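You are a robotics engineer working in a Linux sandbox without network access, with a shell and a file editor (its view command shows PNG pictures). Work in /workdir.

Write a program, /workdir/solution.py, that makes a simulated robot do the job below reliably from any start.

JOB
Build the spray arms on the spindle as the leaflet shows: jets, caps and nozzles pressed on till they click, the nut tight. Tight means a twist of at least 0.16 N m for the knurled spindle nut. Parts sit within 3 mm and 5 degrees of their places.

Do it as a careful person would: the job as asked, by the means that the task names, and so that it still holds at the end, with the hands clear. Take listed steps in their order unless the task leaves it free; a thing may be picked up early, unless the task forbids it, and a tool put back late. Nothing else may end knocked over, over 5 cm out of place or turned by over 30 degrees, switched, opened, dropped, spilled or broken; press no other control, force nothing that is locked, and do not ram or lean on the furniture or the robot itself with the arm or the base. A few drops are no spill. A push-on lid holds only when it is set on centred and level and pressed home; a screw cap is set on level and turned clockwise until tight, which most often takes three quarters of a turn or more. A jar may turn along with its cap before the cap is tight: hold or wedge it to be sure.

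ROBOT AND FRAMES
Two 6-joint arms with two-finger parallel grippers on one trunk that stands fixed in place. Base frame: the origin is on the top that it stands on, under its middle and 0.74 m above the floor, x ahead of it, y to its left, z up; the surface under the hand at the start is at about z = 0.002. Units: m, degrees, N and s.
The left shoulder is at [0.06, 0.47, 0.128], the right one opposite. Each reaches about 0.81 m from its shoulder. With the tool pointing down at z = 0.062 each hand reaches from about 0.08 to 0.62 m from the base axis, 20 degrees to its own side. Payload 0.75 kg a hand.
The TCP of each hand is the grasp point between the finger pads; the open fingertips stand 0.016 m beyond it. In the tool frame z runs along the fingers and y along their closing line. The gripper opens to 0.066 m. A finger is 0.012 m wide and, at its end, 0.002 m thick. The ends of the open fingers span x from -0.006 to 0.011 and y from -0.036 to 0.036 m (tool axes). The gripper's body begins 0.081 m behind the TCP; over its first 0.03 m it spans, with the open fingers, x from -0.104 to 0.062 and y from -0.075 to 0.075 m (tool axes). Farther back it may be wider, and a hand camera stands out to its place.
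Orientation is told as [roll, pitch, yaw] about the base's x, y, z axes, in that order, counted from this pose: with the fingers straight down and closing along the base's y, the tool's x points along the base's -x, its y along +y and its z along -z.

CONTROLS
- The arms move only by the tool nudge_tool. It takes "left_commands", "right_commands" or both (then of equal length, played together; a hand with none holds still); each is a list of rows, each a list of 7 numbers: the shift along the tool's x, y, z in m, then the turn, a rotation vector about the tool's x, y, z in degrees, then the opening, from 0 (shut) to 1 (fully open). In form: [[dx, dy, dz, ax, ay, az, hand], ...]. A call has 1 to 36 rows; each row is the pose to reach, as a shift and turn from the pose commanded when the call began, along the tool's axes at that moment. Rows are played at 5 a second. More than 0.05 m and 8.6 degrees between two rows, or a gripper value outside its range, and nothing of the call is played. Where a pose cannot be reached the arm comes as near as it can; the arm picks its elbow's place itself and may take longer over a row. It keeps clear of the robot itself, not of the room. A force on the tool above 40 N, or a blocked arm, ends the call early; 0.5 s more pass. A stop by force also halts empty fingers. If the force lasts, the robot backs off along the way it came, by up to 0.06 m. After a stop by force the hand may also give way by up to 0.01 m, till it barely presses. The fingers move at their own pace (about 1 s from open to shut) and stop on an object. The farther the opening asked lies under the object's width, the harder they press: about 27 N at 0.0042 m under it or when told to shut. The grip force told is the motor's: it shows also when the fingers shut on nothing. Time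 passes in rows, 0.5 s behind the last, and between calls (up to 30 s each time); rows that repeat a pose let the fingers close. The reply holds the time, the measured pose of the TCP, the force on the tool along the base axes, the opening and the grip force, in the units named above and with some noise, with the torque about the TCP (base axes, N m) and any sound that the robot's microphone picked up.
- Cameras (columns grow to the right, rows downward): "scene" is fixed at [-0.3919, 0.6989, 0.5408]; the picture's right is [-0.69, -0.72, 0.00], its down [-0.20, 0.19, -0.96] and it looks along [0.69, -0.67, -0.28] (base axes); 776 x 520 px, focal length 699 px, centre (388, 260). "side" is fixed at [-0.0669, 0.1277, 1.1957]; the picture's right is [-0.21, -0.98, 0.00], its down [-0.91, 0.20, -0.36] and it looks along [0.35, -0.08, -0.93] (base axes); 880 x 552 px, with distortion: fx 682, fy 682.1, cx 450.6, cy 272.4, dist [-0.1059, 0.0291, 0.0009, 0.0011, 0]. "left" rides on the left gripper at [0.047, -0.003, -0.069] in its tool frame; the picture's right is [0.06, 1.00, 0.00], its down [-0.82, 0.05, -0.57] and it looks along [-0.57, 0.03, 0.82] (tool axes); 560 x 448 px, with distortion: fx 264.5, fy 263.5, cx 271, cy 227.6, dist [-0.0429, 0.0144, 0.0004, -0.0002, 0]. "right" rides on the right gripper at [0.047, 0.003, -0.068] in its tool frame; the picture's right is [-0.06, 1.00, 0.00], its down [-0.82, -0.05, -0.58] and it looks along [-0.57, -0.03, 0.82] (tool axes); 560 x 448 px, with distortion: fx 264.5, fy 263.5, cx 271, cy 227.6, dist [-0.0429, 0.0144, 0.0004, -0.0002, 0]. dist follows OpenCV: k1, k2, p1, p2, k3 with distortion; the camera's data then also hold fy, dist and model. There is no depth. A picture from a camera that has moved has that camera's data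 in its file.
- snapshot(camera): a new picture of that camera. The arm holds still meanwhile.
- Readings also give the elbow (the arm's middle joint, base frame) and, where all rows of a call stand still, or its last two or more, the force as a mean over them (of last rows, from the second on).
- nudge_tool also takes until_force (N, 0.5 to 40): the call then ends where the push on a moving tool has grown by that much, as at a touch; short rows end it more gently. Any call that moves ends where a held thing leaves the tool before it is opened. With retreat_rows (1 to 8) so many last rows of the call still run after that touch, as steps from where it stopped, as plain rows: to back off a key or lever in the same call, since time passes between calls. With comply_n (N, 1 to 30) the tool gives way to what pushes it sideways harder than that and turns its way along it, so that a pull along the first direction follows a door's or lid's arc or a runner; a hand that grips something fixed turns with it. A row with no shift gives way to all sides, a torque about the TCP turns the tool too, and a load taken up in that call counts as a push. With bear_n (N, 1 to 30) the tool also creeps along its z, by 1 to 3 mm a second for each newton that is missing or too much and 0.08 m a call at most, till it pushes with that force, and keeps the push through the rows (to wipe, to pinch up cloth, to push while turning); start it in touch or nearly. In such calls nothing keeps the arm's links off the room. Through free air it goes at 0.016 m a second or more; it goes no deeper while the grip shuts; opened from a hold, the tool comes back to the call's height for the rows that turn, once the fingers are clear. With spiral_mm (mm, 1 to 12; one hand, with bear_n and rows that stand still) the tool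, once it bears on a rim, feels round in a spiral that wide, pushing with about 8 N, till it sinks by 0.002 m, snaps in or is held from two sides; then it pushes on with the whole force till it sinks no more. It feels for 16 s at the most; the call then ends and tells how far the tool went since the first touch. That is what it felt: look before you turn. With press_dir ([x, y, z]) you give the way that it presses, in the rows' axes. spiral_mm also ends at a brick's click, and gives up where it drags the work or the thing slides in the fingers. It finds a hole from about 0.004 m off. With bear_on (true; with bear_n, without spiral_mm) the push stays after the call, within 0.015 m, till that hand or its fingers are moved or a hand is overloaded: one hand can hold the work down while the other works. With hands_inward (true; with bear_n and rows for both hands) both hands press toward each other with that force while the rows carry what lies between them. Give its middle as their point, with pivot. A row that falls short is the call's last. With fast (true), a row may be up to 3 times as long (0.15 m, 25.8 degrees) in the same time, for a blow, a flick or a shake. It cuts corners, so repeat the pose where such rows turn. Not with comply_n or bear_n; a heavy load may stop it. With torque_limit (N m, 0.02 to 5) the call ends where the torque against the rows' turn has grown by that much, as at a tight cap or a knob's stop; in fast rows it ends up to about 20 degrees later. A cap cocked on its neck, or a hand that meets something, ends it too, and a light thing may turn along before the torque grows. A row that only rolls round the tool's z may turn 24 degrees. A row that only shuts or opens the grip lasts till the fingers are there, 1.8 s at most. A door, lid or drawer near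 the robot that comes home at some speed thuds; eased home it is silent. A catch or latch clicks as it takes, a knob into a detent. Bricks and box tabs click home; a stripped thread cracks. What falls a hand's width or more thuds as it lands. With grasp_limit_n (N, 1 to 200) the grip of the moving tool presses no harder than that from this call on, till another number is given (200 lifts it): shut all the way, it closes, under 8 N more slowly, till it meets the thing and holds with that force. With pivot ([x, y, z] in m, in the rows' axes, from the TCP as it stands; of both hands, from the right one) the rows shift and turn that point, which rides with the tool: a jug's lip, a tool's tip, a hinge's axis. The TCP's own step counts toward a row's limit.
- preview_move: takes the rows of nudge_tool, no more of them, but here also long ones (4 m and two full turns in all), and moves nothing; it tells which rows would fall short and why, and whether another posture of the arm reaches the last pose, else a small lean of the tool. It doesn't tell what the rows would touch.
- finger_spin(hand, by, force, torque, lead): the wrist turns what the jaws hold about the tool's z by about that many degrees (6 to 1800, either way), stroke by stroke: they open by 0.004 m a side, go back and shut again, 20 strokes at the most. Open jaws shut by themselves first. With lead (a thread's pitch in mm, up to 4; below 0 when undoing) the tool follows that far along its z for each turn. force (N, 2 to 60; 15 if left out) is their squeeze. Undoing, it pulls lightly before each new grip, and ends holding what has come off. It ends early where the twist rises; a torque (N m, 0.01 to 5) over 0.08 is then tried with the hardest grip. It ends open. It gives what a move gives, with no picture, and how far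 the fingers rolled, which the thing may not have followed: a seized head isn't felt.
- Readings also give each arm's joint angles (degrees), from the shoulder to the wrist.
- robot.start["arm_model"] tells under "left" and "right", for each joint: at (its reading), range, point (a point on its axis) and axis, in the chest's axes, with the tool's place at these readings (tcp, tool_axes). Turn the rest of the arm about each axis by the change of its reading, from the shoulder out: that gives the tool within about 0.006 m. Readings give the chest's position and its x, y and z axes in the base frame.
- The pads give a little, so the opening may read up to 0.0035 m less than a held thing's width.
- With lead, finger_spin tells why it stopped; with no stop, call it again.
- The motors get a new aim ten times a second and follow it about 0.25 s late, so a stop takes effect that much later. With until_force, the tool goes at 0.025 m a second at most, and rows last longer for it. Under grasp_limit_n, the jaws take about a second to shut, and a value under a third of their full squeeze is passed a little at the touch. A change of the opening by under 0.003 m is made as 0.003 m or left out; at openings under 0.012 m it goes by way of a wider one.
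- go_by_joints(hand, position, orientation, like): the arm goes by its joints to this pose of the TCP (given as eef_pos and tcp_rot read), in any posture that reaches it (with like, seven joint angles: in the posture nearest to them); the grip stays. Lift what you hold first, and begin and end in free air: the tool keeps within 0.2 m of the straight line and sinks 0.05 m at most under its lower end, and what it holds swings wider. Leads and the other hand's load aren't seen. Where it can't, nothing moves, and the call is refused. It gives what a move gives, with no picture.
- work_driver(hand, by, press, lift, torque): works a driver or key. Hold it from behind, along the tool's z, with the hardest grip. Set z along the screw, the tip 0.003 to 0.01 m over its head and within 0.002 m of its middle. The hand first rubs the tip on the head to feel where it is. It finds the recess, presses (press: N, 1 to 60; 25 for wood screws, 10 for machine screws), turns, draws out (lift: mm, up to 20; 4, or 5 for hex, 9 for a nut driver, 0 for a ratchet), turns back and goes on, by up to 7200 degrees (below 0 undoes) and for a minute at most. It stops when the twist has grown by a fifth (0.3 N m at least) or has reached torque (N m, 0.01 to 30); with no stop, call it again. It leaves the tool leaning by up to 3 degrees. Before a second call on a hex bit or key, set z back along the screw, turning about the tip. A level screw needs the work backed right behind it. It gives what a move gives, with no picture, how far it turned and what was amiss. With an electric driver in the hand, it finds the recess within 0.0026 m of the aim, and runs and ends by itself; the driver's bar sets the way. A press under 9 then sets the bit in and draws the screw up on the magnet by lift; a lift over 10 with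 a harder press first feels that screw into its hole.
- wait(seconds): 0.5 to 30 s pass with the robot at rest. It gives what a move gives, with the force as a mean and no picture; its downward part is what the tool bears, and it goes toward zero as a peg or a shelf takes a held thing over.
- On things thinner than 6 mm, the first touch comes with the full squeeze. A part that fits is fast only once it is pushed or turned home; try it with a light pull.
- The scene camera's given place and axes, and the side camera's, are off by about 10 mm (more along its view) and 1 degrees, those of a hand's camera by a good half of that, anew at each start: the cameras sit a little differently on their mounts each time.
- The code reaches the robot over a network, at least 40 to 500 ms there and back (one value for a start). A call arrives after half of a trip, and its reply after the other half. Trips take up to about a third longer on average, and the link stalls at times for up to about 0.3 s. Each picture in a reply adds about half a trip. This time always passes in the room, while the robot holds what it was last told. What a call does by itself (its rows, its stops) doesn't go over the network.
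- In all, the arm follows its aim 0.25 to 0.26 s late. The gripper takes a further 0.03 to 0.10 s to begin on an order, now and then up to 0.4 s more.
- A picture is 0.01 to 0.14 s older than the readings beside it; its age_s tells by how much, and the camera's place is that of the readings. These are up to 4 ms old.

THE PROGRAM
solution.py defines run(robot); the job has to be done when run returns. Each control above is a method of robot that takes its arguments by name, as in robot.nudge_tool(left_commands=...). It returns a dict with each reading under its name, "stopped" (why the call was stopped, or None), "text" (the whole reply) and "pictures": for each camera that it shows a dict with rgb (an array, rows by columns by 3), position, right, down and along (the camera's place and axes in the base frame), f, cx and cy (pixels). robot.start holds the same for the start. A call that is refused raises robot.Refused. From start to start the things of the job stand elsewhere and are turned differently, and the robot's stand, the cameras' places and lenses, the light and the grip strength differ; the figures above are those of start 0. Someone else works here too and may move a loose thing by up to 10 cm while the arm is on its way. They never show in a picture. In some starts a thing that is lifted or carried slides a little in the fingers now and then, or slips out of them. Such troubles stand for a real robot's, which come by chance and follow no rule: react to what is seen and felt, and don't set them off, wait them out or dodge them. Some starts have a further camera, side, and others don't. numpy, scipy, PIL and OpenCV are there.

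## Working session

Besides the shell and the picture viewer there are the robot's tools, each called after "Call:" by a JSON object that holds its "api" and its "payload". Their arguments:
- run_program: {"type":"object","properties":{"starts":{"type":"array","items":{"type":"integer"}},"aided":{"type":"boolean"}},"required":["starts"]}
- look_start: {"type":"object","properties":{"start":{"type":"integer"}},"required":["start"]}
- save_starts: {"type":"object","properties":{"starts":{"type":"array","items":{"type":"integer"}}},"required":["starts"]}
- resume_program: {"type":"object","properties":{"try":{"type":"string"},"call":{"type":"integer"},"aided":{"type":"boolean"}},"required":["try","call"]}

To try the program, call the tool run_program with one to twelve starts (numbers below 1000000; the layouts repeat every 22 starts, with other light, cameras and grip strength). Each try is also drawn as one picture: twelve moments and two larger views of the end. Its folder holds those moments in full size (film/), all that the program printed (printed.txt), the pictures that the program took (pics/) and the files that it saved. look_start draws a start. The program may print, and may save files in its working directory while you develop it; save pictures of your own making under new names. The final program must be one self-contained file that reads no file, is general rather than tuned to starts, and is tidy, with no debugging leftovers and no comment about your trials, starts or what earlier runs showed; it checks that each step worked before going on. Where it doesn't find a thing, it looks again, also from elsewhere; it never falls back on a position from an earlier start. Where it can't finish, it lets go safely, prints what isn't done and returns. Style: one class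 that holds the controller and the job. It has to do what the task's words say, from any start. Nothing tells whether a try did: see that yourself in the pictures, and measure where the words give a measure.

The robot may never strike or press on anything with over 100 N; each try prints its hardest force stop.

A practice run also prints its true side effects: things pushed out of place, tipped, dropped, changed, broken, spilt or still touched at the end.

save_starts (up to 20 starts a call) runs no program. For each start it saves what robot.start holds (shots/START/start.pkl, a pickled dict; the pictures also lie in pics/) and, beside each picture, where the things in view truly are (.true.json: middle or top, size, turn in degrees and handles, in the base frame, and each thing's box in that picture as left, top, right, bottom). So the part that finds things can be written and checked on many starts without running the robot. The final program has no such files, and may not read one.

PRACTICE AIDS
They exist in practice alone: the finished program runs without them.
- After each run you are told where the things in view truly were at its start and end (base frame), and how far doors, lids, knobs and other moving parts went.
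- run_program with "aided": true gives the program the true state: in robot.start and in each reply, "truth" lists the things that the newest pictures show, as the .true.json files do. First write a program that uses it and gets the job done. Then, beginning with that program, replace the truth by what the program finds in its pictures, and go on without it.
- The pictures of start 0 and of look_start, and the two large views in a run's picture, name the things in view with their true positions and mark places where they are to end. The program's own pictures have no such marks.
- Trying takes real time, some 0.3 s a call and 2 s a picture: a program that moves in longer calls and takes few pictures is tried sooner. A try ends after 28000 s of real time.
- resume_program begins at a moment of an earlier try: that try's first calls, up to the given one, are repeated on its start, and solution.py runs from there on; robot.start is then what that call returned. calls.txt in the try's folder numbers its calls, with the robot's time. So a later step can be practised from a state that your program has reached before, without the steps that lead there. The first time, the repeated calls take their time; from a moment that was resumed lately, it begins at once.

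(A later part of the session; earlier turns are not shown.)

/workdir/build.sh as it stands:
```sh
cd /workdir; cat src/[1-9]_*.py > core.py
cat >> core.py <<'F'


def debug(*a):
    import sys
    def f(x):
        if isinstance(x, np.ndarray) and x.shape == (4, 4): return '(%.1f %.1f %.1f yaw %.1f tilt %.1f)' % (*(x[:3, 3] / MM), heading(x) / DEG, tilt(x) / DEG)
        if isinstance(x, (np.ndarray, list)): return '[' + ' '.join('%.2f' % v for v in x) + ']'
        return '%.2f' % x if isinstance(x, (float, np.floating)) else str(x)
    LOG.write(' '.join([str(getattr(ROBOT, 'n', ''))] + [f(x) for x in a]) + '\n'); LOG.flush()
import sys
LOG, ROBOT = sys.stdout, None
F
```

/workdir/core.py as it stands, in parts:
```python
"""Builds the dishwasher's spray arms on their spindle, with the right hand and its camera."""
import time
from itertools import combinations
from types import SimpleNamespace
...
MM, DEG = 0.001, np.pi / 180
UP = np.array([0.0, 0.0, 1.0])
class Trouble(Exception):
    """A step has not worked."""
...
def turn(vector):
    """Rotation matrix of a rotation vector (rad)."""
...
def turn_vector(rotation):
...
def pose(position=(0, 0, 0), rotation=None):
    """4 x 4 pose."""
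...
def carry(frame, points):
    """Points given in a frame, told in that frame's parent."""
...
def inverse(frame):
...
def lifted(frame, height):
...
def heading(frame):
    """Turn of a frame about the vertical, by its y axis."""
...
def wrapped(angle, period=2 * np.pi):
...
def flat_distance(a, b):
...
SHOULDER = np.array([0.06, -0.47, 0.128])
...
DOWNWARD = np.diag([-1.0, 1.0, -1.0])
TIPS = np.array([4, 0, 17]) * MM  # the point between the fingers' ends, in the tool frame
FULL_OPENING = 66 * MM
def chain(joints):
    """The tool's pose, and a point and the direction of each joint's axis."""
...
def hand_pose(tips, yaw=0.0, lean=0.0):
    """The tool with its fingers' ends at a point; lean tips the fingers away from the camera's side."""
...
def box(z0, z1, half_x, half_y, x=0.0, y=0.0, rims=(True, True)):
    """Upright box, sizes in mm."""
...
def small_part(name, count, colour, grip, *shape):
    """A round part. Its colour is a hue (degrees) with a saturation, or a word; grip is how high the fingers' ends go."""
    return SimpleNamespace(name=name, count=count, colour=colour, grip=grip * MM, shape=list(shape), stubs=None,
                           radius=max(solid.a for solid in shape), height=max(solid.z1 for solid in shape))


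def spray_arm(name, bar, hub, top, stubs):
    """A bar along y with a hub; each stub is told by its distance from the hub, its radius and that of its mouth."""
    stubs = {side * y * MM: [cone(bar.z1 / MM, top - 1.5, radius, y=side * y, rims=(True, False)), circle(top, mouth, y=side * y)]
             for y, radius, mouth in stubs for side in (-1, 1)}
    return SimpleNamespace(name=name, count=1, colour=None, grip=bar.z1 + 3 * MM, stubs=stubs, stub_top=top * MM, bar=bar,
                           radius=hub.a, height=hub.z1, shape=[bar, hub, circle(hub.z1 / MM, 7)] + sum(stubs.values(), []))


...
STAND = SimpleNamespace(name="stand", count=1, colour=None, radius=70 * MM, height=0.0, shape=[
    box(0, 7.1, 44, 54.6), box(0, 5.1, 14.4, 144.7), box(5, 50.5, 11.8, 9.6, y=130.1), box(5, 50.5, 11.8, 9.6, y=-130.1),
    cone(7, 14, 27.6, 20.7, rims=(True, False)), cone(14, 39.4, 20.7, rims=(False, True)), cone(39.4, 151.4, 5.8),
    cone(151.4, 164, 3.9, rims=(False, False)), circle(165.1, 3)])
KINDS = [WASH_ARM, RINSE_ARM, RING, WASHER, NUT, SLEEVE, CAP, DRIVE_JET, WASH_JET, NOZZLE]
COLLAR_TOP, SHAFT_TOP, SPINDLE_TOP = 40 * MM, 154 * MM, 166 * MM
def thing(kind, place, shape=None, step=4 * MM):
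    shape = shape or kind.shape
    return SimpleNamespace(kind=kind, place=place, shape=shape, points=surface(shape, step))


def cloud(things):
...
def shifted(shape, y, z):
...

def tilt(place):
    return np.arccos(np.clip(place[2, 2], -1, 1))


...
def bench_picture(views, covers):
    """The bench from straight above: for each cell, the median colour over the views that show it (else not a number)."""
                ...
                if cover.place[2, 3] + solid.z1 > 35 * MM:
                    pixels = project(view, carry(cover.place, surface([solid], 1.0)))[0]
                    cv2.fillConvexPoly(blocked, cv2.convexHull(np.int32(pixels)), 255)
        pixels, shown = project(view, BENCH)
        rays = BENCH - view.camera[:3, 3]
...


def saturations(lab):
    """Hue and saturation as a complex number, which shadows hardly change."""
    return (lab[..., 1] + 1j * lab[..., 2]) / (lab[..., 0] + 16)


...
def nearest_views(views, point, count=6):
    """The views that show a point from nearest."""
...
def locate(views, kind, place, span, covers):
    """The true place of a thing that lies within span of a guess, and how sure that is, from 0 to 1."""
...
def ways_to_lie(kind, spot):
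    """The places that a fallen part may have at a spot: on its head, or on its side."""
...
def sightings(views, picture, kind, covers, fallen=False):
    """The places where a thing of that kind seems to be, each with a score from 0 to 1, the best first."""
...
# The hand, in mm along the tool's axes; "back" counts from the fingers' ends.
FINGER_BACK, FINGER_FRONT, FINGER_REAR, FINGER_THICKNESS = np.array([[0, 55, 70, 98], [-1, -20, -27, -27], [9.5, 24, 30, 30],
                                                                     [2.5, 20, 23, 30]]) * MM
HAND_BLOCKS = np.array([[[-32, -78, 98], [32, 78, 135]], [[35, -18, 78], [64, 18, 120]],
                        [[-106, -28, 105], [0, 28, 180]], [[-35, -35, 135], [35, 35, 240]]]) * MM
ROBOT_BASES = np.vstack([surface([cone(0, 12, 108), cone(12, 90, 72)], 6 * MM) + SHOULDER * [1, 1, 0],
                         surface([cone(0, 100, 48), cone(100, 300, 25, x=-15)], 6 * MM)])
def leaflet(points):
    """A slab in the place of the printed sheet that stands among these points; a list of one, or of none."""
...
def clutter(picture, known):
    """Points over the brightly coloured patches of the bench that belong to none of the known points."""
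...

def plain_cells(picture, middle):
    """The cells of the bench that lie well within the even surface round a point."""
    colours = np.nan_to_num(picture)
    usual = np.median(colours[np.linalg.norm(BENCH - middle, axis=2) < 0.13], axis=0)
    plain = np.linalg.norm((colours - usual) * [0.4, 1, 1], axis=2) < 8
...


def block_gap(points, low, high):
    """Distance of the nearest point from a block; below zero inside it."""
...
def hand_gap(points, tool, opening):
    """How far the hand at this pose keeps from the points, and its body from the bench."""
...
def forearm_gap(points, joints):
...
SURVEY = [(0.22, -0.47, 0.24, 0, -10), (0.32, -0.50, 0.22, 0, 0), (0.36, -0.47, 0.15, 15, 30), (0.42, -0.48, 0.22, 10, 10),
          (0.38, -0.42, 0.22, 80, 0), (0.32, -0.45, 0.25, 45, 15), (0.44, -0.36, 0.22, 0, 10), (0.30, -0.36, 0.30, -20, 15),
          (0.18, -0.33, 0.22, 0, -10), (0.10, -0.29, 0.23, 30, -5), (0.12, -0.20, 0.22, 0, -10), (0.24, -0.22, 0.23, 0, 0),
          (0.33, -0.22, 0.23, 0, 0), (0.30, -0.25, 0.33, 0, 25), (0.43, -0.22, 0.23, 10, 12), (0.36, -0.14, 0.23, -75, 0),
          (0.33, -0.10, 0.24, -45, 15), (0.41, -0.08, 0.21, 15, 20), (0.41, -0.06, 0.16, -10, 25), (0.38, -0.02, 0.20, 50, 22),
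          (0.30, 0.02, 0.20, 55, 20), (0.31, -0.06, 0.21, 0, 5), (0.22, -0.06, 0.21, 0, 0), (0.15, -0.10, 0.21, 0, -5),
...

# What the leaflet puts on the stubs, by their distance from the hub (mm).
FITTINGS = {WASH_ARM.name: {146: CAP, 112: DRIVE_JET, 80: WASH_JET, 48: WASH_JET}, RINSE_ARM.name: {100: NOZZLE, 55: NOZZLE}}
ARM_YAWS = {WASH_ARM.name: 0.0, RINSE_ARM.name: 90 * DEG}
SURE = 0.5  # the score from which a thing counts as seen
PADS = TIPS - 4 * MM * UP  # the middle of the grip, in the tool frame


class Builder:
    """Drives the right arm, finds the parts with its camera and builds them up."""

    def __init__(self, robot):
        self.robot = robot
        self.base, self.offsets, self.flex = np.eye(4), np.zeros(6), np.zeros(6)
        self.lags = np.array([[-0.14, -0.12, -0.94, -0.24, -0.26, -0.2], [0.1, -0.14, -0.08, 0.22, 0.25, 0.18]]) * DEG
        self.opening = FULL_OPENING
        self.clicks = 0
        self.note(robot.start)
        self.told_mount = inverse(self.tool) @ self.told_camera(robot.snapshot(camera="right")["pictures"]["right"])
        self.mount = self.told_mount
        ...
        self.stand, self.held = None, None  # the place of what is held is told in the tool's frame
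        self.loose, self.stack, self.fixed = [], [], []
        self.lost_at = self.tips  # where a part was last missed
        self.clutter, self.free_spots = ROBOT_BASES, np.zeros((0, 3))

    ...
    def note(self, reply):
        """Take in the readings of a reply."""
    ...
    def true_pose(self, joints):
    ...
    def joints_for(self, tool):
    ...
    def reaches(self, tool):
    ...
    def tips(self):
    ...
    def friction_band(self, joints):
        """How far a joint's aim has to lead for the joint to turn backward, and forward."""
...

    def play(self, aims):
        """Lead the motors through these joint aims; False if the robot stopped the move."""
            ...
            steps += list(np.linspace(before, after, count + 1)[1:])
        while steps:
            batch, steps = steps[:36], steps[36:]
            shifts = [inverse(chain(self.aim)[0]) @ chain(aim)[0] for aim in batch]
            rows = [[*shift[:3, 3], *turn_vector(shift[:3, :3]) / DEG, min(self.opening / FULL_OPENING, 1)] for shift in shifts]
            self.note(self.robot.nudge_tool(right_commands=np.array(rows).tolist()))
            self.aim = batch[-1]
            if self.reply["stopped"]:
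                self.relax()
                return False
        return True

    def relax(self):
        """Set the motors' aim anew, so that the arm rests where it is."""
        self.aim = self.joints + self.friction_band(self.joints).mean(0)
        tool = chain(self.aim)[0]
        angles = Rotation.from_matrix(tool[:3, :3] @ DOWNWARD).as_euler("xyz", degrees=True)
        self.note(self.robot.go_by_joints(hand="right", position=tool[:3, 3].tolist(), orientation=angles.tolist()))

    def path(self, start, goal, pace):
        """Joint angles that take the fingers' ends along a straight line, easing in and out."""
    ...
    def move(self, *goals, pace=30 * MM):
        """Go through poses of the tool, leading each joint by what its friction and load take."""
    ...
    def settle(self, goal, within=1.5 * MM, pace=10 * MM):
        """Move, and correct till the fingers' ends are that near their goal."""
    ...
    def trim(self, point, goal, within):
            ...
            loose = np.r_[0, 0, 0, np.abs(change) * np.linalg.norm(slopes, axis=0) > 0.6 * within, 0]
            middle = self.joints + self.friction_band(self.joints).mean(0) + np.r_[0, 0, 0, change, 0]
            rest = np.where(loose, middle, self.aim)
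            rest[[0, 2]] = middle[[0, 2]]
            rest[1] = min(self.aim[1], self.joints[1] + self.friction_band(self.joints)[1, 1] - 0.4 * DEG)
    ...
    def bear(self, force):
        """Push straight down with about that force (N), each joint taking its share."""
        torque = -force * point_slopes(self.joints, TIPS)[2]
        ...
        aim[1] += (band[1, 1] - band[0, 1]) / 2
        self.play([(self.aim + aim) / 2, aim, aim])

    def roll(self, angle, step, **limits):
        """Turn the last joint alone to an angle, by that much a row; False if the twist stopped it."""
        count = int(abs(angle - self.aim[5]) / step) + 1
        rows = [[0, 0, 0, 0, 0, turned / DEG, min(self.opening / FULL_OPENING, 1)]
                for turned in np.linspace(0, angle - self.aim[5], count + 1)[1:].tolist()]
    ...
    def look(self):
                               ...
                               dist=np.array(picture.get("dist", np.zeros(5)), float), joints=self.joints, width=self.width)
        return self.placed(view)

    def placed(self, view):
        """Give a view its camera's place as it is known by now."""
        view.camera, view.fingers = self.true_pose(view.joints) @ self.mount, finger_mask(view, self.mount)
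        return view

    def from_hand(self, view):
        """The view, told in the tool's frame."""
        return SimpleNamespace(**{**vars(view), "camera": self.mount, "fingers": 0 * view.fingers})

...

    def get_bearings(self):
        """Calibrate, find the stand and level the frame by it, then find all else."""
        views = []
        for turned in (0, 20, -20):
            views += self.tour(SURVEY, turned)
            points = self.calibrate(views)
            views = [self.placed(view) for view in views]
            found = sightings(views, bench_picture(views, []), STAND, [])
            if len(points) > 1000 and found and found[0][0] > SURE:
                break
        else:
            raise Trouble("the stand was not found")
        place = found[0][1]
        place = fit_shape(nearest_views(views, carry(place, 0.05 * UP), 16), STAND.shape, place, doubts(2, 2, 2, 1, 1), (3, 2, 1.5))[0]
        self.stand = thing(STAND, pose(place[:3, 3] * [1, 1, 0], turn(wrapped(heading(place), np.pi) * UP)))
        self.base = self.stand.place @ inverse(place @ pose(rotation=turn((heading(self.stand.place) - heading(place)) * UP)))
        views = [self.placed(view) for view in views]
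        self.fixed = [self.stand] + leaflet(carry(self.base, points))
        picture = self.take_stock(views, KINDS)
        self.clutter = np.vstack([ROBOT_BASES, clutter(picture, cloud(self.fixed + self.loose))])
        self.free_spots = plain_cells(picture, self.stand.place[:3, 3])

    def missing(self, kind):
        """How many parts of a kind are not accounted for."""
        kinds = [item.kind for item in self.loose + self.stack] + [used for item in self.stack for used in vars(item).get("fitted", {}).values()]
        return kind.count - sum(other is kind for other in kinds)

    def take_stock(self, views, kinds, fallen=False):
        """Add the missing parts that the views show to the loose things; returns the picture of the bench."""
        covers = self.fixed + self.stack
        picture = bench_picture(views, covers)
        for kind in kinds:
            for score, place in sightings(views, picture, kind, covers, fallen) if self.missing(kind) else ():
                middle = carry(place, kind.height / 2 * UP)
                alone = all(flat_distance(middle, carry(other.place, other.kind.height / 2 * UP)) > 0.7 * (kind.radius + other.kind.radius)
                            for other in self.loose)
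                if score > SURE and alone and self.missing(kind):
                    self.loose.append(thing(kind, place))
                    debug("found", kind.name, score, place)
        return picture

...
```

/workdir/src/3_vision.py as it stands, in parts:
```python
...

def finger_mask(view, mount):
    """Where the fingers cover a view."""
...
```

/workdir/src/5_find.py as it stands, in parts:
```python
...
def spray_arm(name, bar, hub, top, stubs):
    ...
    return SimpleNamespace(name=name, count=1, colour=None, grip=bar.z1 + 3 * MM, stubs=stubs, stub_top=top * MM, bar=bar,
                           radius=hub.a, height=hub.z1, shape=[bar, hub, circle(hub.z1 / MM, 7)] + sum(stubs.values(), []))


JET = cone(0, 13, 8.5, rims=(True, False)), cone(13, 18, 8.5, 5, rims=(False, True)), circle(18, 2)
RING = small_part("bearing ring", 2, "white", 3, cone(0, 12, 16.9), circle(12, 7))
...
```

```bash
cd /workdir && python - <<'E'
s=open('src/5_find.py').read()
a=s.index('JET = cone'); b=s.index('STAND = ')
s=s[:a]+'''def tapered(radius, shoulder, top, top_radius, foot=0.0):
    return cone(foot, shoulder, radius, rims=(True, False)), cone(shoulder, top, radius, top_radius, rims=(False, True))


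RING = small_part("bearing ring", 2, "white", 3, cone(1.1, 12, 16.9), circle(11.4, 6.15))
SLEEVE = small_part("spacer sleeve", 1, "black", 6, cone(1.1, 22, 11.85), circle(21.3, 6.25))
WASHER = small_part("thrust washer", 1, (29, 0.9), 2, cone(0.9, 8, 15), circle(7.5, 6.15))
CAP = small_part("flushing cap", 2, (150, 0.6), 3.5, *tapered(10.9, 14.6, 16.7, 9.8))
DRIVE_JET = small_part("drive jet", 2, (62, 0.78), 4, *tapered(8.4, 12.5, 18, 5), circle(18, 1.9))
WASH_JET = small_part("wash jet", 4, (-77, 0.78), 4, *DRIVE_JET.shape)
NOZZLE = small_part("rinse nozzle", 4, (96, 0.58), 3, *tapered(7, 10.4, 17.2, 4), circle(17.2, 0.95))
NUT = small_part("spindle nut", 1, "black", 8, cone(0, 7, 10.5), *tapered(15.6, 19.9, 22.1, 14.1, foot=7))
WASH_ARM = spray_arm("wash arm", box(0.4, 16.7, 13.8, 161.3), cone(0, 25.6, 21.8), 26,
                     [(48, 4.1, 2.2), (80, 4.1, 2.2), (112, 4.1, 2.2), (146, 5.8, 4.3)])
RINSE_ARM = spray_arm("rinse arm", box(0.2, 14.1, 7.8, 115), cone(0, 29.8, 17.7), 23.7, [(55, 3.35, 1.3), (100, 3.35, 1.3)])
'''+s[b:]
s=s.replace("circle(hub.z1 / MM, 7)","circle(hub.z1 / MM - 1, 6.1)")
open('src/5_find.py','w').write(s)
E
sh build.sh; cat > tmp/held.py <<'E'
import sys; sys.path.insert(0,'/workdir')
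from lk import *
def anchor(kind,guess):
    if not kind.stubs:
        axis = guess[:3, 2] * [1, 0, 1] / np.hypot(guess[0, 2], guess[2, 2])
        middle = carry(guess, kind.height / 2 * UP) * [1, 0, 1]+[0,0.0006,0]
        return pose(middle - axis * kind.height / 2, np.array([np.cross([0, 1, 0], axis), [0, 1, 0], axis]).T)
    return guess @ pose(rotation=turn(np.pi * UP)) if guess[1,1]<0 else guess
R={}
for run in ['023_start2','023_start7','023_start8']:
    cur=[]
    for l in looks(run):
        if l['fn']=='pick' and not l['held']: cur.append(l); continue
        if not l['held']: continue
        kind=KN[l['held'][0]]
        if l['fn']=='pick':
            V=[view(x) for x in cur[-3:]]; p=cur[-1]['tool']@l['held'][1]; p=pose(p[:3,3],turn(heading(p)*UP))
            p=fit_shape(V,kind.shape,p,doubts(1,1,1,2,1),(2,1.5,1.5))[0]
            A=anchor(kind,inverse(cur[-1]['tool'])@p); cur=[]
        v=view(l); v.camera=l['mount']; out=[]
        for grow in (1,0):
            if not grow: v.fingers=0*v.fingers
            q,sh=fit_shape([v],kind.shape,A,np.r_[1*MM,1*MM,1*MM,0.7*DEG,3*DEG,(2 if kind.stubs else .01)*DEG],(4,2.5,1.5,1.5))
            out+=[*((q[:3,3]-A[:3,3])/MM),turn_vector(q[:3,:3]@A[:3,:3].T)[1]/DEG,sh]
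        R.setdefault(kind.name,[]).append(out)
for k,r in R.items():
    r=np.array(r); print('%-14s %3d'%(k,len(r)),'mask mean',r[:,:4].mean(0),'sd',r[:,:4].std(0),'share %.2f..%.2f'%(r[:,4].min(),np.median(r[:,4])),'| none',r[:,5:9].mean(0),r[:,5:9].std(0),'%.2f..%.2f'%(r[:,9].min(),np.median(r[:,9])))
E
python tmp/held.py
```

```text
bearing ring    10 mask mean [-0.04  0.2  -0.12  0.03] sd [0.33 0.21 0.58 0.21] share 0.82..0.87 | none [-0.    0.22 -0.16  0.08] [0.32 0.23 0.61 0.25] 0.76..0.81
wash arm         6 mask mean [-0.33  0.65 -0.6   0.09] sd [0.16 0.81 0.61 0.92] share 0.47..0.55 | none [-0.31  0.71 -0.51  0.23] [0.22 0.78 0.69 0.84] 0.49..0.57
flushing cap    26 mask mean [-0.22  0.16  0.79  0.77] sd [0.47 0.19 0.37 0.57] share 0.78..0.91 | none [-0.08  0.15  0.55  0.81] [0.49 0.13 0.4  0.52] 0.73..0.81
drive jet       26 mask mean [-0.49  0.16  0.28  0.06] sd [0.37 0.2  0.64 0.34] share 0.85..0.90 | none [-0.46  0.16  0.15 -0.19] [0.38 0.19 0.65 0.31] 0.80..0.87
wash jet        49 mask mean [-0.2   0.15  0.12  0.09] sd [0.3  0.18 0.4  0.65] share 0.80..0.89 | none [-0.1   0.17 -0.12 -0.15] [0.32 0.19 0.41 0.67] 0.80..0.88
spacer sleeve    9 mask mean [-0.47  0.19 -0.29 -0.56] sd [0.26 0.17 0.5  1.32] share 0.71..0.77 | none [-0.36  0.19 -0.54 -0.84] [0.21 0.18 0.53 1.21] 0.62..0.72
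rinse arm        4 mask mean [-0.2   0.17  0.04 -0.16] sd [0.31 0.21 0.26 0.27] share 0.62..0.71 | none [-0.2   0.15  0.04 -0.18] [0.3  0.2  0.26 0.24] 0.62..0.67
rinse nozzle    67 mask mean [-0.03  0.1  -0.18  0.8 ] sd [0.32 0.18 0.19 1.62] share 0.71..0.86 | none [ 0.11  0.13 -0.61  0.41] [0.32 0.19 0.28 1.6 ] 0.59..0.70
thrust washer   14 mask mean [ 0.05  0.27 -0.2   0.47] sd [0.29 0.12 0.42 0.43] share 0.78..0.86 | none [-0.05  0.25 -0.04  0.17] [0.3  0.11 0.46 0.39] 0.80..0.84
spindle nut      4 mask mean [-0.32  0.15 -0.08  0.55] sd [0.32 0.11 0.25 0.18] share 0.70..0.73 | none [-0.18  0.16 -0.22  0.64] [0.43 0.15 0.16 0.26] 0.61..0.61
```

```bash
cd /workdir && python - <<'E'
from tools import *
import collections,re
for run in ('023_start2','023_start7'):
    c=collections.Counter()
    for n,name,kw,r in readlog(run):
        for l in r.get('text','').split('\n'):
            if not re.match(r'(left_|right_|chest|clock|right joints allow|left joints allow|taken)',l): c[name,re.sub(r'[0-9.]+','#',l)[:140]]+=1
    print(run,c)
E
grep -A12 'pick spindle' runs/023_start7/debug.txt | cut -c1-100; sed -n '/pick spindle/,$p' runs/023_start2/debug.txt | grep sink
```

```text
023_start2 Counter({('nudge_tool', 'heard: snap'): 11, ('nudge_tool', ''): 1})
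023_start7 Counter({('nudge_tool', 'heard: snap'): 11, ('nudge_tool', ''): 1})
1063 pick spindle nut (418.8 -477.8 0.4 yaw -0.0 tilt 0.5) 0.00 0.00 47.40
1065   seen 0.88 (418.6 -477.2 0.2 yaw -0.0 tilt 0.5)
1067   seen 0.86 (418.4 -477.5 0.3 yaw -0.0 tilt 0.1)
1069   seen 0.77 (418.3 -477.2 0.5 yaw -0.0 tilt 0.7)
1069   at grip [0.19 0.17 -0.45]
1072   held 0.65 1 [0.62 0.95 24.32] [-1.26 0.12 -57.28] 30.00
1074   held 0.67 1 [0.61 0.98 24.35] [-1.38 0.02 -57.28] 30.00
1082   sink [-0.35 -0.26 4.90] 0.74 2.50
1083   sink [0.27 -0.21 0.68] -0.27 -1.00
1084   sink [0.27 -0.25 0.38] 1.91 3.40
1085   sink [0.35 0.47 -3.64] 0.18 -0.60
1086   sink [-0.02 0.09 -4.64] 1.14 0.80
1087   sink [-0.02 0.08 -4.64] 3.64 6.80
900   sink [-0.32 -0.39 5.92] 0.57 3.70
901   sink [0.21 -0.07 2.12] -0.79 0.10
907   sink [0.18 -0.01 0.52] 0.26 3.60
908   sink [0.58 -0.38 -4.88] -2.45 -2.60
909   sink [0.58 -0.44 -4.88] 1.88 5.70
910   sink [0.54 -0.44 -4.98] 4.04 7.20
```

```bash
cd /workdir && python - <<'E'
def sub(f,*pairs):
    s=open(f).read()
    for a,b in pairs:
        assert s.count(a)==1,(f,a,s.count(a))
        s=s.replace(a,b)
    open(f,'w').write(s)
sub('src/1_head.py',("import time\nfrom itertools","import heapq\nimport time\nfrom functools import partial\nfrom itertools"))
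sub('src/3_vision.py',('''def finger_mask(view, mount):''','''def blot(mask, view, solid, place):
    """Mark in a mask where a placed solid covers a view."""
    pixels = project(view, carry(place, surface([solid], solid.a / 2)))[0]
    cv2.fillConvexPoly(mask, cv2.convexHull(np.int32(pixels)), 255)


def finger_mask(view, mount):'''))
sub('src/5_find.py',("""                    pixels = project(view, carry(cover.place, surface([solid], 1.0)))[0]
                    cv2.fillConvexPoly(blocked, cv2.convexHull(np.int32(pixels)), 255)
""","""                    blot(blocked, view, solid, cover.place)
"""),
("    return (lab[..., 1] + 1j * lab[..., 2]) / (lab[..., 0] + 16)","    return lab[..., 1] / (lab[..., 0] + 16) + 1j * (lab[..., 2] / (lab[..., 0] + 16))"),
('''def tilt(place):''','''def fitted_shape(kind, fittings):
    """An arm's shape with parts on its stubs; fittings tells their kinds by the stubs' places."""
    return kind.shape[:3] + [solid for y, stub in kind.stubs.items()
                             for solid in (shifted(fittings[y].shape, y, kind.bar.z1 + 1.2 * MM) if y in fittings else stub)]


def middle(part):
    return carry(part.place, part.kind.height / 2 * UP)


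def tilt(place):'''),
("points=surface(shape, step))","points=surface(shape, step), fittings={})"))
sub('src/6_plan.py',("np.array([[0, 55, 70, 98]","np.array([[0, 55, 70, 89]"),("[[[-32, -78, 98]","[[[-32, -78, 89]"),("[[-106, -28, 105]","[[-106, -28, 103]"),
("def plain_cells(picture, middle):","def plain_cells(picture, centre):"),("BENCH - middle, axis=2","BENCH - centre, axis=2"))
sub('src/7_survey.py',("""# What the leaflet puts on the stubs, by their distance from the hub (mm).
FITTINGS = {WASH_ARM.name: {146: CAP, 112: DRIVE_JET, 80: WASH_JET, 48: WASH_JET}, RINSE_ARM.name: {100: NOZZLE, 55: NOZZLE}}
ARM_YAWS = {WASH_ARM.name: 0.0, RINSE_ARM.name: 90 * DEG}
""","""# What the leaflet puts on the spindle, from below.
STACK = [RING, WASH_ARM, SLEEVE, RING, RINSE_ARM, WASHER]
"""))
sub('src/5_find.py',('''def spray_arm(name, bar, hub, top, stubs):
    """A bar along y with a hub; each stub is told by its distance from the hub, its radius and that of its mouth."""
    stubs = {''','''def spray_arm(name, yaw, bar, hub, top, stubs):
    """A bar along y with a hub, which the leaflet shows turned by yaw on the stand.

    Each stub is told by its distance from the hub, its radius, that of its mouth, and the part that goes on it.
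    """
    fittings = {side * y * MM: part for y, _, _, part in stubs for side in (-1, 1)}
    stubs = {'''),("for y, radius, mouth in stubs","for y, radius, mouth, _ in stubs"),
("""grip=bar.z1 + 3 * MM, stubs=stubs, stub_top=top * MM, bar=bar,
                           radius=hub.a, height=hub.z1, shape=""","""grip=bar.z1 + 3 * MM, yaw=yaw * DEG, radius=hub.a, height=hub.z1,
                           bar=bar, stubs=stubs, stub_top=top * MM, fittings=fittings,
                           shape="""),
("grip=grip * MM, shape=list(shape), stubs=None,","grip=grip * MM, yaw=0.0, shape=list(shape), stubs=None,"),
('"wash arm", box','"wash arm", 0, box'),('"rinse arm", box','"rinse arm", 90, box'),
("[(48, 4.1, 2.2), (80, 4.1, 2.2), (112, 4.1, 2.2), (146, 5.8, 4.3)]","[(146, 5.8, 4.3, CAP), (112, 4.1, 2.2, DRIVE_JET), (80, 4.1, 2.2, WASH_JET), (48, 4.1, 2.2, WASH_JET)]"),
("23.7, [(55, 3.35, 1.3), (100, 3.35, 1.3)])","23.7,\n                      [(100, 3.35, 1.3, NOZZLE), (55, 3.35, 1.3, NOZZLE)])"))
sub('src/8_control.py',
("""        self.loose, self.stack, self.fixed = [], [], []
        self.lost_at = self.tips  # where a part was last missed
""","""        self.loose, self.stack, self.fixed, self.planned = [], [], [], []
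        self.lost_at, self.failed_grips, self.faults = self.tips, [], []
"""),
('''    def play(self, aims):''','''    def rows(self, aims):
        """The rows that lead to these joint aims."""
        shifts = [inverse(chain(self.aim)[0]) @ chain(aim)[0] for aim in aims]
        return np.array([[*shift[:3, 3], *turn_vector(shift[:3, :3]) / DEG, min(self.opening / FULL_OPENING, 1)] for shift in shifts]).tolist()

    def play(self, aims):'''),
("""        while steps:
            batch, steps = steps[:36], steps[36:]
            shifts = [inverse(chain(self.aim)[0]) @ chain(aim)[0] for aim in batch]
            rows = [[*shift[:3, 3], *turn_vector(shift[:3, :3]) / DEG, min(self.opening / FULL_OPENING, 1)] for shift in shifts]
            self.note(self.robot.nudge_tool(right_commands=np.array(rows).tolist()))
            self.aim = batch[-1]
            if self.reply["stopped"]:
                self.relax()
                return False
        return True
""","""        while steps:
            batch, steps = steps[:36], steps[36:]
            self.note(self.robot.nudge_tool(right_commands=self.rows(batch)))
            self.aim = batch[-1]
            stopped = self.reply["stopped"] or "out of reach" in self.reply["text"]
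            if self.held and not self.opening and not self.grips():
                raise Trouble(f"the {self.held.kind.name} has slipped out of the fingers")
            if stopped:
                debug("STOP", stopped, self.reply["right_ft_force"])
                self.relax()
                return False
        return True

    def grips(self):
        return self.width > min(2 * self.held.kind.radius, self.held.kind.height) - 4 * MM
"""),
("""        self.note(self.robot.go_by_joints(hand="right", position=tool[:3, 3].tolist(), orientation=angles.tolist()))
""","""        try:
            self.note(self.robot.go_by_joints(hand="right", position=tool[:3, 3].tolist(), orientation=angles.tolist(),
                                              like=self.reply["right_joint angles"]))
        except self.robot.Refused:
            debug("RELAX REFUSED")
            self.aim = self.joints
"""),
("""        count = int(abs(angle - self.aim[5]) / step) + 1
""","""        count = min(int(abs(angle - self.aim[5]) / step) + 1, 36)
"""),
("""        return self.placed(view)

""","""        self.placed(view)
        for solid in self.held.shape if self.held else ():
            blot(view.fingers, view, solid, self.tool @ self.held.place)
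        view.fingers = cv2.dilate(view.fingers, np.ones((5, 5), np.uint8)) if self.held else view.fingers
        return view

"""),
('"fingers": 0 * view.fingers}','"fingers": finger_mask(view, self.mount)}'),
("            middle = self.joints + self.friction_band(self.joints).mean(0) + np.r_[0, 0, 0, change, 0]\n            rest = np.where(loose, middle, self.aim)\n            rest[[0, 2]] = middle[[0, 2]]",
 "            centred = self.joints + self.friction_band(self.joints).mean(0) + np.r_[0, 0, 0, change, 0]\n            rest = np.where(loose, centred, self.aim)\n            rest[[0, 2]] = centred[[0, 2]]"))
s=open('src/9_job.py').read()
a=s.index("    def get_bearings")
head=s[:a]
open('src/9_job.py','w').write(head+'''    def get_bearings(self):
        """Calibrate, find the stand and level the frame by it, then find all else."""
        views = []
        for turned in (0, 20, -20):
            views += self.tour(SURVEY, turned)
            points = self.calibrate(views)
            views = [self.placed(view) for view in views]
            found = sightings(views, bench_picture(views, []), STAND, [])
            if len(points) > 1000 and found and found[0][0] > SURE:
                break
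        else:
            raise Trouble("the stand is not to be seen")
        place = found[0][1]
        place = fit_shape(nearest_views(views, carry(place, 0.05 * UP), 16), STAND.shape, place, doubts(2, 2, 2, 1, 1), (3, 2, 1.5))[0]
        self.stand = thing(STAND, pose(place[:3, 3] * [1, 1, 0], turn(wrapped(heading(place), np.pi) * UP)))
        self.base = self.stand.place @ inverse(place @ pose(rotation=turn((heading(self.stand.place) - heading(place)) * UP)))
        views = [self.placed(view) for view in views]
        self.fixed = [self.stand] + leaflet(carry(self.base, points))
        self.planned = [thing(kind, self.on_spindle(seat_height(k), kind.yaw), fitted_shape(kind, kind.fittings))
                        for k, kind in enumerate(STACK) if kind.stubs]
        picture = self.take_stock(views, KINDS)
        self.clutter = np.vstack([ROBOT_BASES, clutter(picture, cloud(self.fixed + self.loose))])
        self.free_spots = plain_cells(picture, self.stand.place[:3, 3])
        debug("stand", self.stand.place, self.offsets / DEG, self.mount[:3, 3] / MM, [kind.name for kind in KINDS if self.missing(kind)].__repr__())

    def missing(self, kind):
        """How many parts of a kind are not accounted for."""
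        kinds = [item.kind for item in self.loose + self.stack] + [used for item in self.stack for used in item.fittings.values()]
        return kind.count - sum(other is kind for other in kinds)

    def take_stock(self, views, kinds, fallen=False):
        """Add the missing parts that the views show to the loose things; returns the picture of the bench."""
        covers = self.fixed + self.stack
        picture = bench_picture(views, covers)
        for kind in kinds:
            for score, place in sightings(views, picture, kind, covers, fallen) if self.missing(kind) else ():
                part = thing(kind, place)
                alone = all(flat_distance(middle(part), middle(other)) > 0.7 * (kind.radius + other.kind.radius) for other in self.loose)
                if score > SURE and alone and self.missing(kind):
                    self.loose.append(part)
                    debug("found", kind.name, score, place)
        return picture

    def search(self, kind):
        """Look for the missing parts of a kind, first where one was last missed, then all over the bench and from other sides."""
        around = sorted(SURVEY, key=lambda stop: flat_distance(stop, self.lost_at))[:7]
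        for stops, turned in (([stop for stop in SURVEY if stop in around], 0), (SURVEY, 0), (SURVEY, -35)):
            if self.missing(kind):
                self.take_stock(self.tour(stops, turned), [kind], fallen=True)

    # ------------------------------------------------------------ planning moves

    def obstacles(self, *without):
        return np.vstack([self.clutter, cloud([item for item in self.fixed + self.stack + self.loose
                                               if not any(item is other for other in without)])])

    def room(self, points, tool, opening):
        """How far arm, hand and load keep from the points at this pose."""
        gap = min(hand_gap(points, tool, opening), forearm_gap(points, self.joints_for(tool)))
        if self.held:
            gap = min(gap, block_gap(carry(inverse(tool @ self.held.place), points), self.held.points.min(0), self.held.points.max(0)))
        return gap

    def pulled_in(self, tool):
        """The pose, shifted toward the shoulder as far as it takes to reach it."""
        inward = (SHOULDER - tool[:3, 3]) * [1, 1, 0]
        poses = (pose(share * inward) @ tool for share in np.arange(0, 0.4, 0.01))
        return next((near for near in poses if self.reaches(near)), tool)

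    def at_level(self, tool, level):
        return self.pulled_in(lifted(tool, level - carry(tool, TIPS)[2]))

    def travel(self, goal):
        """Go up, across and down to a pose, no higher than it takes to keep clear."""
        points, opening = self.obstacles(), self.width if self.held else max(self.opening, self.width)
        lowest, upright_gap, routes = max(self.tips[2], carry(goal, TIPS)[2]), 1.0, []
        for level in [lowest] + [level for level in np.arange(0.07, 0.28, 0.025) if level > lowest]:
            ends = [self.at_level(end, level) for end in (self.tool, goal)]
            way = [ends[0]] + [self.true_pose(joints) for joints in self.path(*ends, 15 * MM)]
            gaps = [self.room(points, tool, opening) for tool in way]
            upright_gap = min(upright_gap, gaps[0], gaps[-1])
            by_base = min(flat_distance(carry(tool, TIPS), SHOULDER) for tool in way) < 0.19
            gap = min(min(gaps), upright_gap + 12 * MM, level - 0.1 if by_base else 1.0)
            routes.append((gap - 0.02 * level, ends))
            if gap > 14 * MM:
                break
        gap, ends = max(routes, key=lambda route: route[0])
        if gap < -5 * MM:
            raise Trouble("there is no free way for the hand")
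        stops = [self.tool] + ends + [goal]
        self.move(*[stop for before, stop in zip(stops, stops[1:]) if np.abs(stop - before).max() > 1e-4] or [goal])

    def clear_of_robot(self, way):
        """Whether the robot's own check lets the hand come down through these poses, with a little to spare."""
        inward = min(((base - way[0][:3, 3]) * [1, 1, 0] for base in (SHOULDER, UP)), key=np.linalg.norm)
        if np.linalg.norm(inward) > 0.24:
            return True
        ends = [self.at_level(end, 0.2) for end in (self.tool, way[0])]
        aims = [self.joints_for(ends[0])] + self.path(*ends, 1.0)[::-1][::3][::-1]
        aims += [self.joints_for(pose(0.04 * inward) @ tool) for tool in way[::-1]]
        return "short" not in self.robot.preview_move(right_commands=self.rows(aims))["text"]

    def best_choice(self, choices, opening, *without):
        """Of (cost, pose of the tool, ...) choices, the cheapest once tight room on the way down counts too; or None."""
        points = self.obstacles(*without)
        queue = sorted((choice[0], k, False) for k, choice in enumerate(choices))
        while queue:
            cost, k, weighed = heapq.heappop(queue)
            way = [lifted(choices[k][1], height * MM) for height in (0, 15, 30, 45)]
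            if weighed and self.clear_of_robot(way):
                return cost, *choices[k][1:]
            if not weighed and self.reaches(way[0]) and self.reaches(way[-1]):
                near = points[np.linalg.norm(points - way[0][:3, 3], axis=1) < 0.5]
                gap = min(min(hand_gap(near, step, opening) for step in way), forearm_gap(near, self.joints_for(way[0])))
                failures = sum(np.abs(way[0] - other)[:3].max(0) @ [1, 1, 1, 20] < 0.7 for other in self.failed_grips)
                if gap > -1 * MM:
                    heapq.heappush(queue, (cost + max(0, 7 - gap / MM) ** 2 + 3 * failures, k, True))
        return None

    def grip_pose(self, part, yaw, lean):
        """The tool's pose for taking a part; the nut is held on the wrist's own axis."""
        rotation, centre = hand_pose(UP, yaw, lean)[:3, :3], middle(part)
        if tilt(part.place) < 45 * DEG:
            centre = carry(part.place, (part.kind.grip + 4 * MM + 2 * MM * abs(np.sin(lean))) * UP)
        return pose(centre - rotation @ (PADS * [part.kind is not NUT, 1, 1]), rotation)

    def plan_grip(self, part):
        """Yaw, lean and opening for taking a part; a fallen one is taken with the lean that helps most to stand it up."""
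        kind, axis, upright = part.kind, part.place[:3, 2], tilt(part.place) < 45 * DEG
        yaws = np.arange(-170, 181, 10) * DEG
        if kind.stubs:
            ways = [(heading(part.place) + side, lean * DEG) for side in (-np.pi, 0, np.pi) for lean in range(0, 36, 5)]
        elif upright:
            ways = [(yaw, lean * DEG) for yaw in yaws for lean in (0, 12, 20, 28, 35, 40, 45, -12, -22)]
        else:
            yaws = yaws if tilt(part.place) > 135 * DEG else [np.arctan2(-axis[1], -axis[0])]
            ways = [(yaw, lean * DEG) for yaw in yaws for lean in (45, 38, 30, 15, 0)]
            ways += [(wrapped(yaw + np.pi), -lean * DEG) for yaw in yaws for lean in (35, 28, 15, 0)]
        choices = [(abs(yaw) / (30 * DEG) + (8 * (lean != 0) + abs(lean) / (3 * DEG) if upright else 45 - abs(lean) / DEG),
                    self.grip_pose(part, yaw, lean), yaw, lean) for yaw, lean in ways]
        plans = []
        for extra, spare in ((0, 16 * MM), (5, 9 * MM)):
            best = None if plans and plans[0][0] < extra else self.best_choice(choices, 2 * kind.radius + spare, part)
            if best:
                plans.append((best[0] + extra, *best[2:], 2 * kind.radius + spare))
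        if not plans:
            raise Trouble(f"the {kind.name} is out of reach")
        return min(plans)[1:]

    # ------------------------------------------------------------ taking and setting down

    def forget(self, part):
        self.loose, self.lost_at = [item for item in self.loose if item is not part], middle(part)

    def pick(self, part):
        """Take a loose part, looking at it all the way down."""
        kind = part.kind
        yaw, lean, self.opening = self.plan_grip(part)
        debug("pick", kind.name, part.place, yaw / DEG, lean / DEG, self.opening / MM)
        self.failed_grips.append(self.grip_pose(part, yaw, lean))
        self.travel(lifted(self.grip_pose(part, yaw, lean), 45 * MM))
        views, covers, doubt = [], self.fixed + self.stack, doubts(1, 1, 1, tilt=2, yaw=1)
        for height, within in ((22 * MM, 2.5 * MM), (0.0, 1.2 * MM), (None, None)):
            views.append(self.look())
            if len(views) == 1:
                place, score = locate(views, kind, part.place, 10 * MM, covers)
            else:
                place, score = fit_shape(views[-1:], kind.shape, part.place, doubt, (3, 2, 1.5), covers)
            debug("  seen", score, place)
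            if score < (0.4 if len(views) == 1 else 0.3):
                self.forget(part)
                raise Trouble(f"the {kind.name} is no longer where it was")
            if kind.stubs or 45 * DEG < tilt(place) < 135 * DEG:
                yaw += wrapped(heading(place) - heading(part.place))
            part.place = fit_shape(views, kind.shape, place, doubt, (2, 1.5), covers)[0]
            if height is not None:
                self.settle(lifted(self.grip_pose(part, yaw, lean), height), within)
        debug("  at grip", (self.tips - carry(self.grip_pose(part, yaw, lean), TIPS)) / MM)
        self.set_fingers(0)
        self.forget(part)
        if abs(self.width - 2 * kind.radius) > 4 * MM:
            raise Trouble(f"the fingers missed the {kind.name}")
        part.home, part.gripped, part.shifted = part.place, centred_in_fingers(kind, inverse(self.tool) @ part.place), False
        part.place, self.held = part.gripped, part
        self.move(lifted(self.tool, 35 * MM), pace=15 * MM)
        self.check_grip(self.look())
        self.failed_grips.pop()

    def check_grip(self, view):
        """See how the held part sits between the fingers, and whether it has slid or tipped there."""
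        held, view = self.held, self.from_hand(view)
        doubt = np.array([1 * MM, 1 * MM, 1 * MM, 0.7 * DEG, 3 * DEG, (2 if held.kind.stubs else 0.01) * DEG])

        def fit(angle, slide):
            start = pose(PADS + slide * MM * UP, turn([0, angle * DEG, 0])) @ pose(-PADS) @ held.gripped
            place, share = fit_shape([view], held.shape, start, doubt, (4, 2.5, 1.5, 1.5))
            return share - 0.002 * abs(angle) - 0.004 * abs(slide), place

        share, held.place = fit(0, 0)
        change = inverse(held.gripped) @ held.place
        if share < (0.42 if held.kind.stubs else 0.6) or np.linalg.norm(change[:2, 3]) > 1.6 * MM or abs(change[2, 3]) > 2 * MM:
            fits = [fit(angle, slide) for angle in (0, -10, 10, -22, 22, -36, 36) for slide in (0, 2, -2, 4, 6, 9)]
            share, place = max(fits, key=lambda result: result[0])
            debug("  SHIFT", share, (place[:3, 3] - held.gripped[:3, 3]) / MM, place[:3, 2] / DEG)
            if share < 0.3:
                held.place = held.gripped
                raise Trouble(f"the {held.kind.name} does not sit right in the fingers")
            held.shifted |= np.linalg.norm(place[:3, 3] - held.gripped[:3, 3]) > 2 * MM
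            held.place = held.gripped = place
        debug("  held", share, held.place[:3, 3] / MM, held.place[:3, 2] / DEG, self.width / MM)

    def sits_straight(self):
        held = self.held
        return bool(held.kind.stubs) or (not held.shifted and tilt(pose(rotation=DOWNWARD) @ held.place) < 5.5 * DEG
                                         and abs(held.place[2, 3] - TIPS[2] - held.kind.grip) < 3.5 * MM)

    def holding_at(self, place):
        """The tool's pose that gives the held part this place."""
        return place @ inverse(self.held.place)

    def let_go(self, spare):
        part, self.held = self.held, None
        self.set_fingers(min(self.width + spare, FULL_OPENING))
        part.place = self.tool @ part.place
        return part

    def ways_to_set_down(self):
        """For one free spot after the other, the (cost, pose of the tool) choices that leave the held part there."""
        held = self.held
        if held.kind.stubs:
            yield [(0, self.holding_at(held.home @ pose(0.5 * MM * UP, turn(side * UP)))) for side in (0, np.pi)]
            return
        points = np.vstack([self.obstacles(), cloud(self.planned)])
        spots = self.free_spots[cKDTree(points[:, :2]).query(self.free_spots[:, :2])[0] > held.kind.radius + 25 * MM]
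        spots = sorted(spots, key=lambda spot: flat_distance(spot, self.tips) + 2 * abs(flat_distance(spot, SHOULDER) - 0.35))
        slant = np.arctan2(-held.place[0, 2], -held.place[2, 2])
        lean = np.clip(slant if abs(slant) < 100 * DEG else slant - np.sign(slant) * np.pi / 2, -32 * DEG, 42 * DEG)
        for spot in spots[::4]:
            if self.reaches(hand_pose(spot + 0.05 * UP)) and hand_gap(points, hand_pose(spot), 2 * held.kind.radius + 16 * MM) > 12 * MM:
                choices = []
                for yaw in np.arange(-90, 151, 30) * DEG:
                    tool = hand_pose(spot, yaw, lean)
                    part = carry(tool @ held.place, held.points)
                    lowest = min(part[:, 2].min(), carry(tool, TIPS + [[-5 * MM, 0, 0], [5 * MM, 0, 0]])[:, 2].min() - 1 * MM)
                    choices.append((abs(yaw), pose([*(spot - part.mean(0))[:2], 0.5 * MM - lowest]) @ tool))
                yield choices

    def set_down(self):
        """Leave the held part on a free spot of the mat, as upright as the hand can."""
        kind = self.held.kind
        bests = (self.best_choice(choices, self.width + 12 * MM) for choices in self.ways_to_set_down())
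        tool = next((best[1] for best in bests if best and (best[0] < 3 or kind.stubs)), None)
        if tool is None:
            raise Trouble(f"there is no free spot for the {kind.name}")
        debug("set down", tool @ self.held.place, tool)
        self.travel(lifted(tool, 25 * MM))
        self.settle(lifted(tool, 6 * MM))
        self.move(tool, pace=3 * MM)
        part = self.let_go(12 * MM)
        self.lost_at = middle(part)
        self.move(lifted(self.tool, 40 * MM), pace=15 * MM)
        spot, view = middle(part) * [1, 1, 0], self.look()
        ways = [pose(spot, turn(heading(part.place) * UP))] + (ways_to_lie(kind, spot) if tilt(part.place) > 10 * DEG else [])
        part.place, score = max((locate([view], kind, way, 12 * MM, []) for way in ways), key=lambda result: result[1])
        debug("  left", score, part.place)
        if score > 0.4:
            self.loose.append(part)

    def fetch(self, kind):
        """Get a part of that kind into the hand, sitting straight in the fingers."""
        for _ in range(5):
            self.search(kind)
            parts = [item for item in self.loose if item.kind is kind]
            if not parts:
                raise Trouble(f"no {kind.name} is to be seen")
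            self.pick(parts[-1])
            if self.sits_straight():
                return
            self.set_down()
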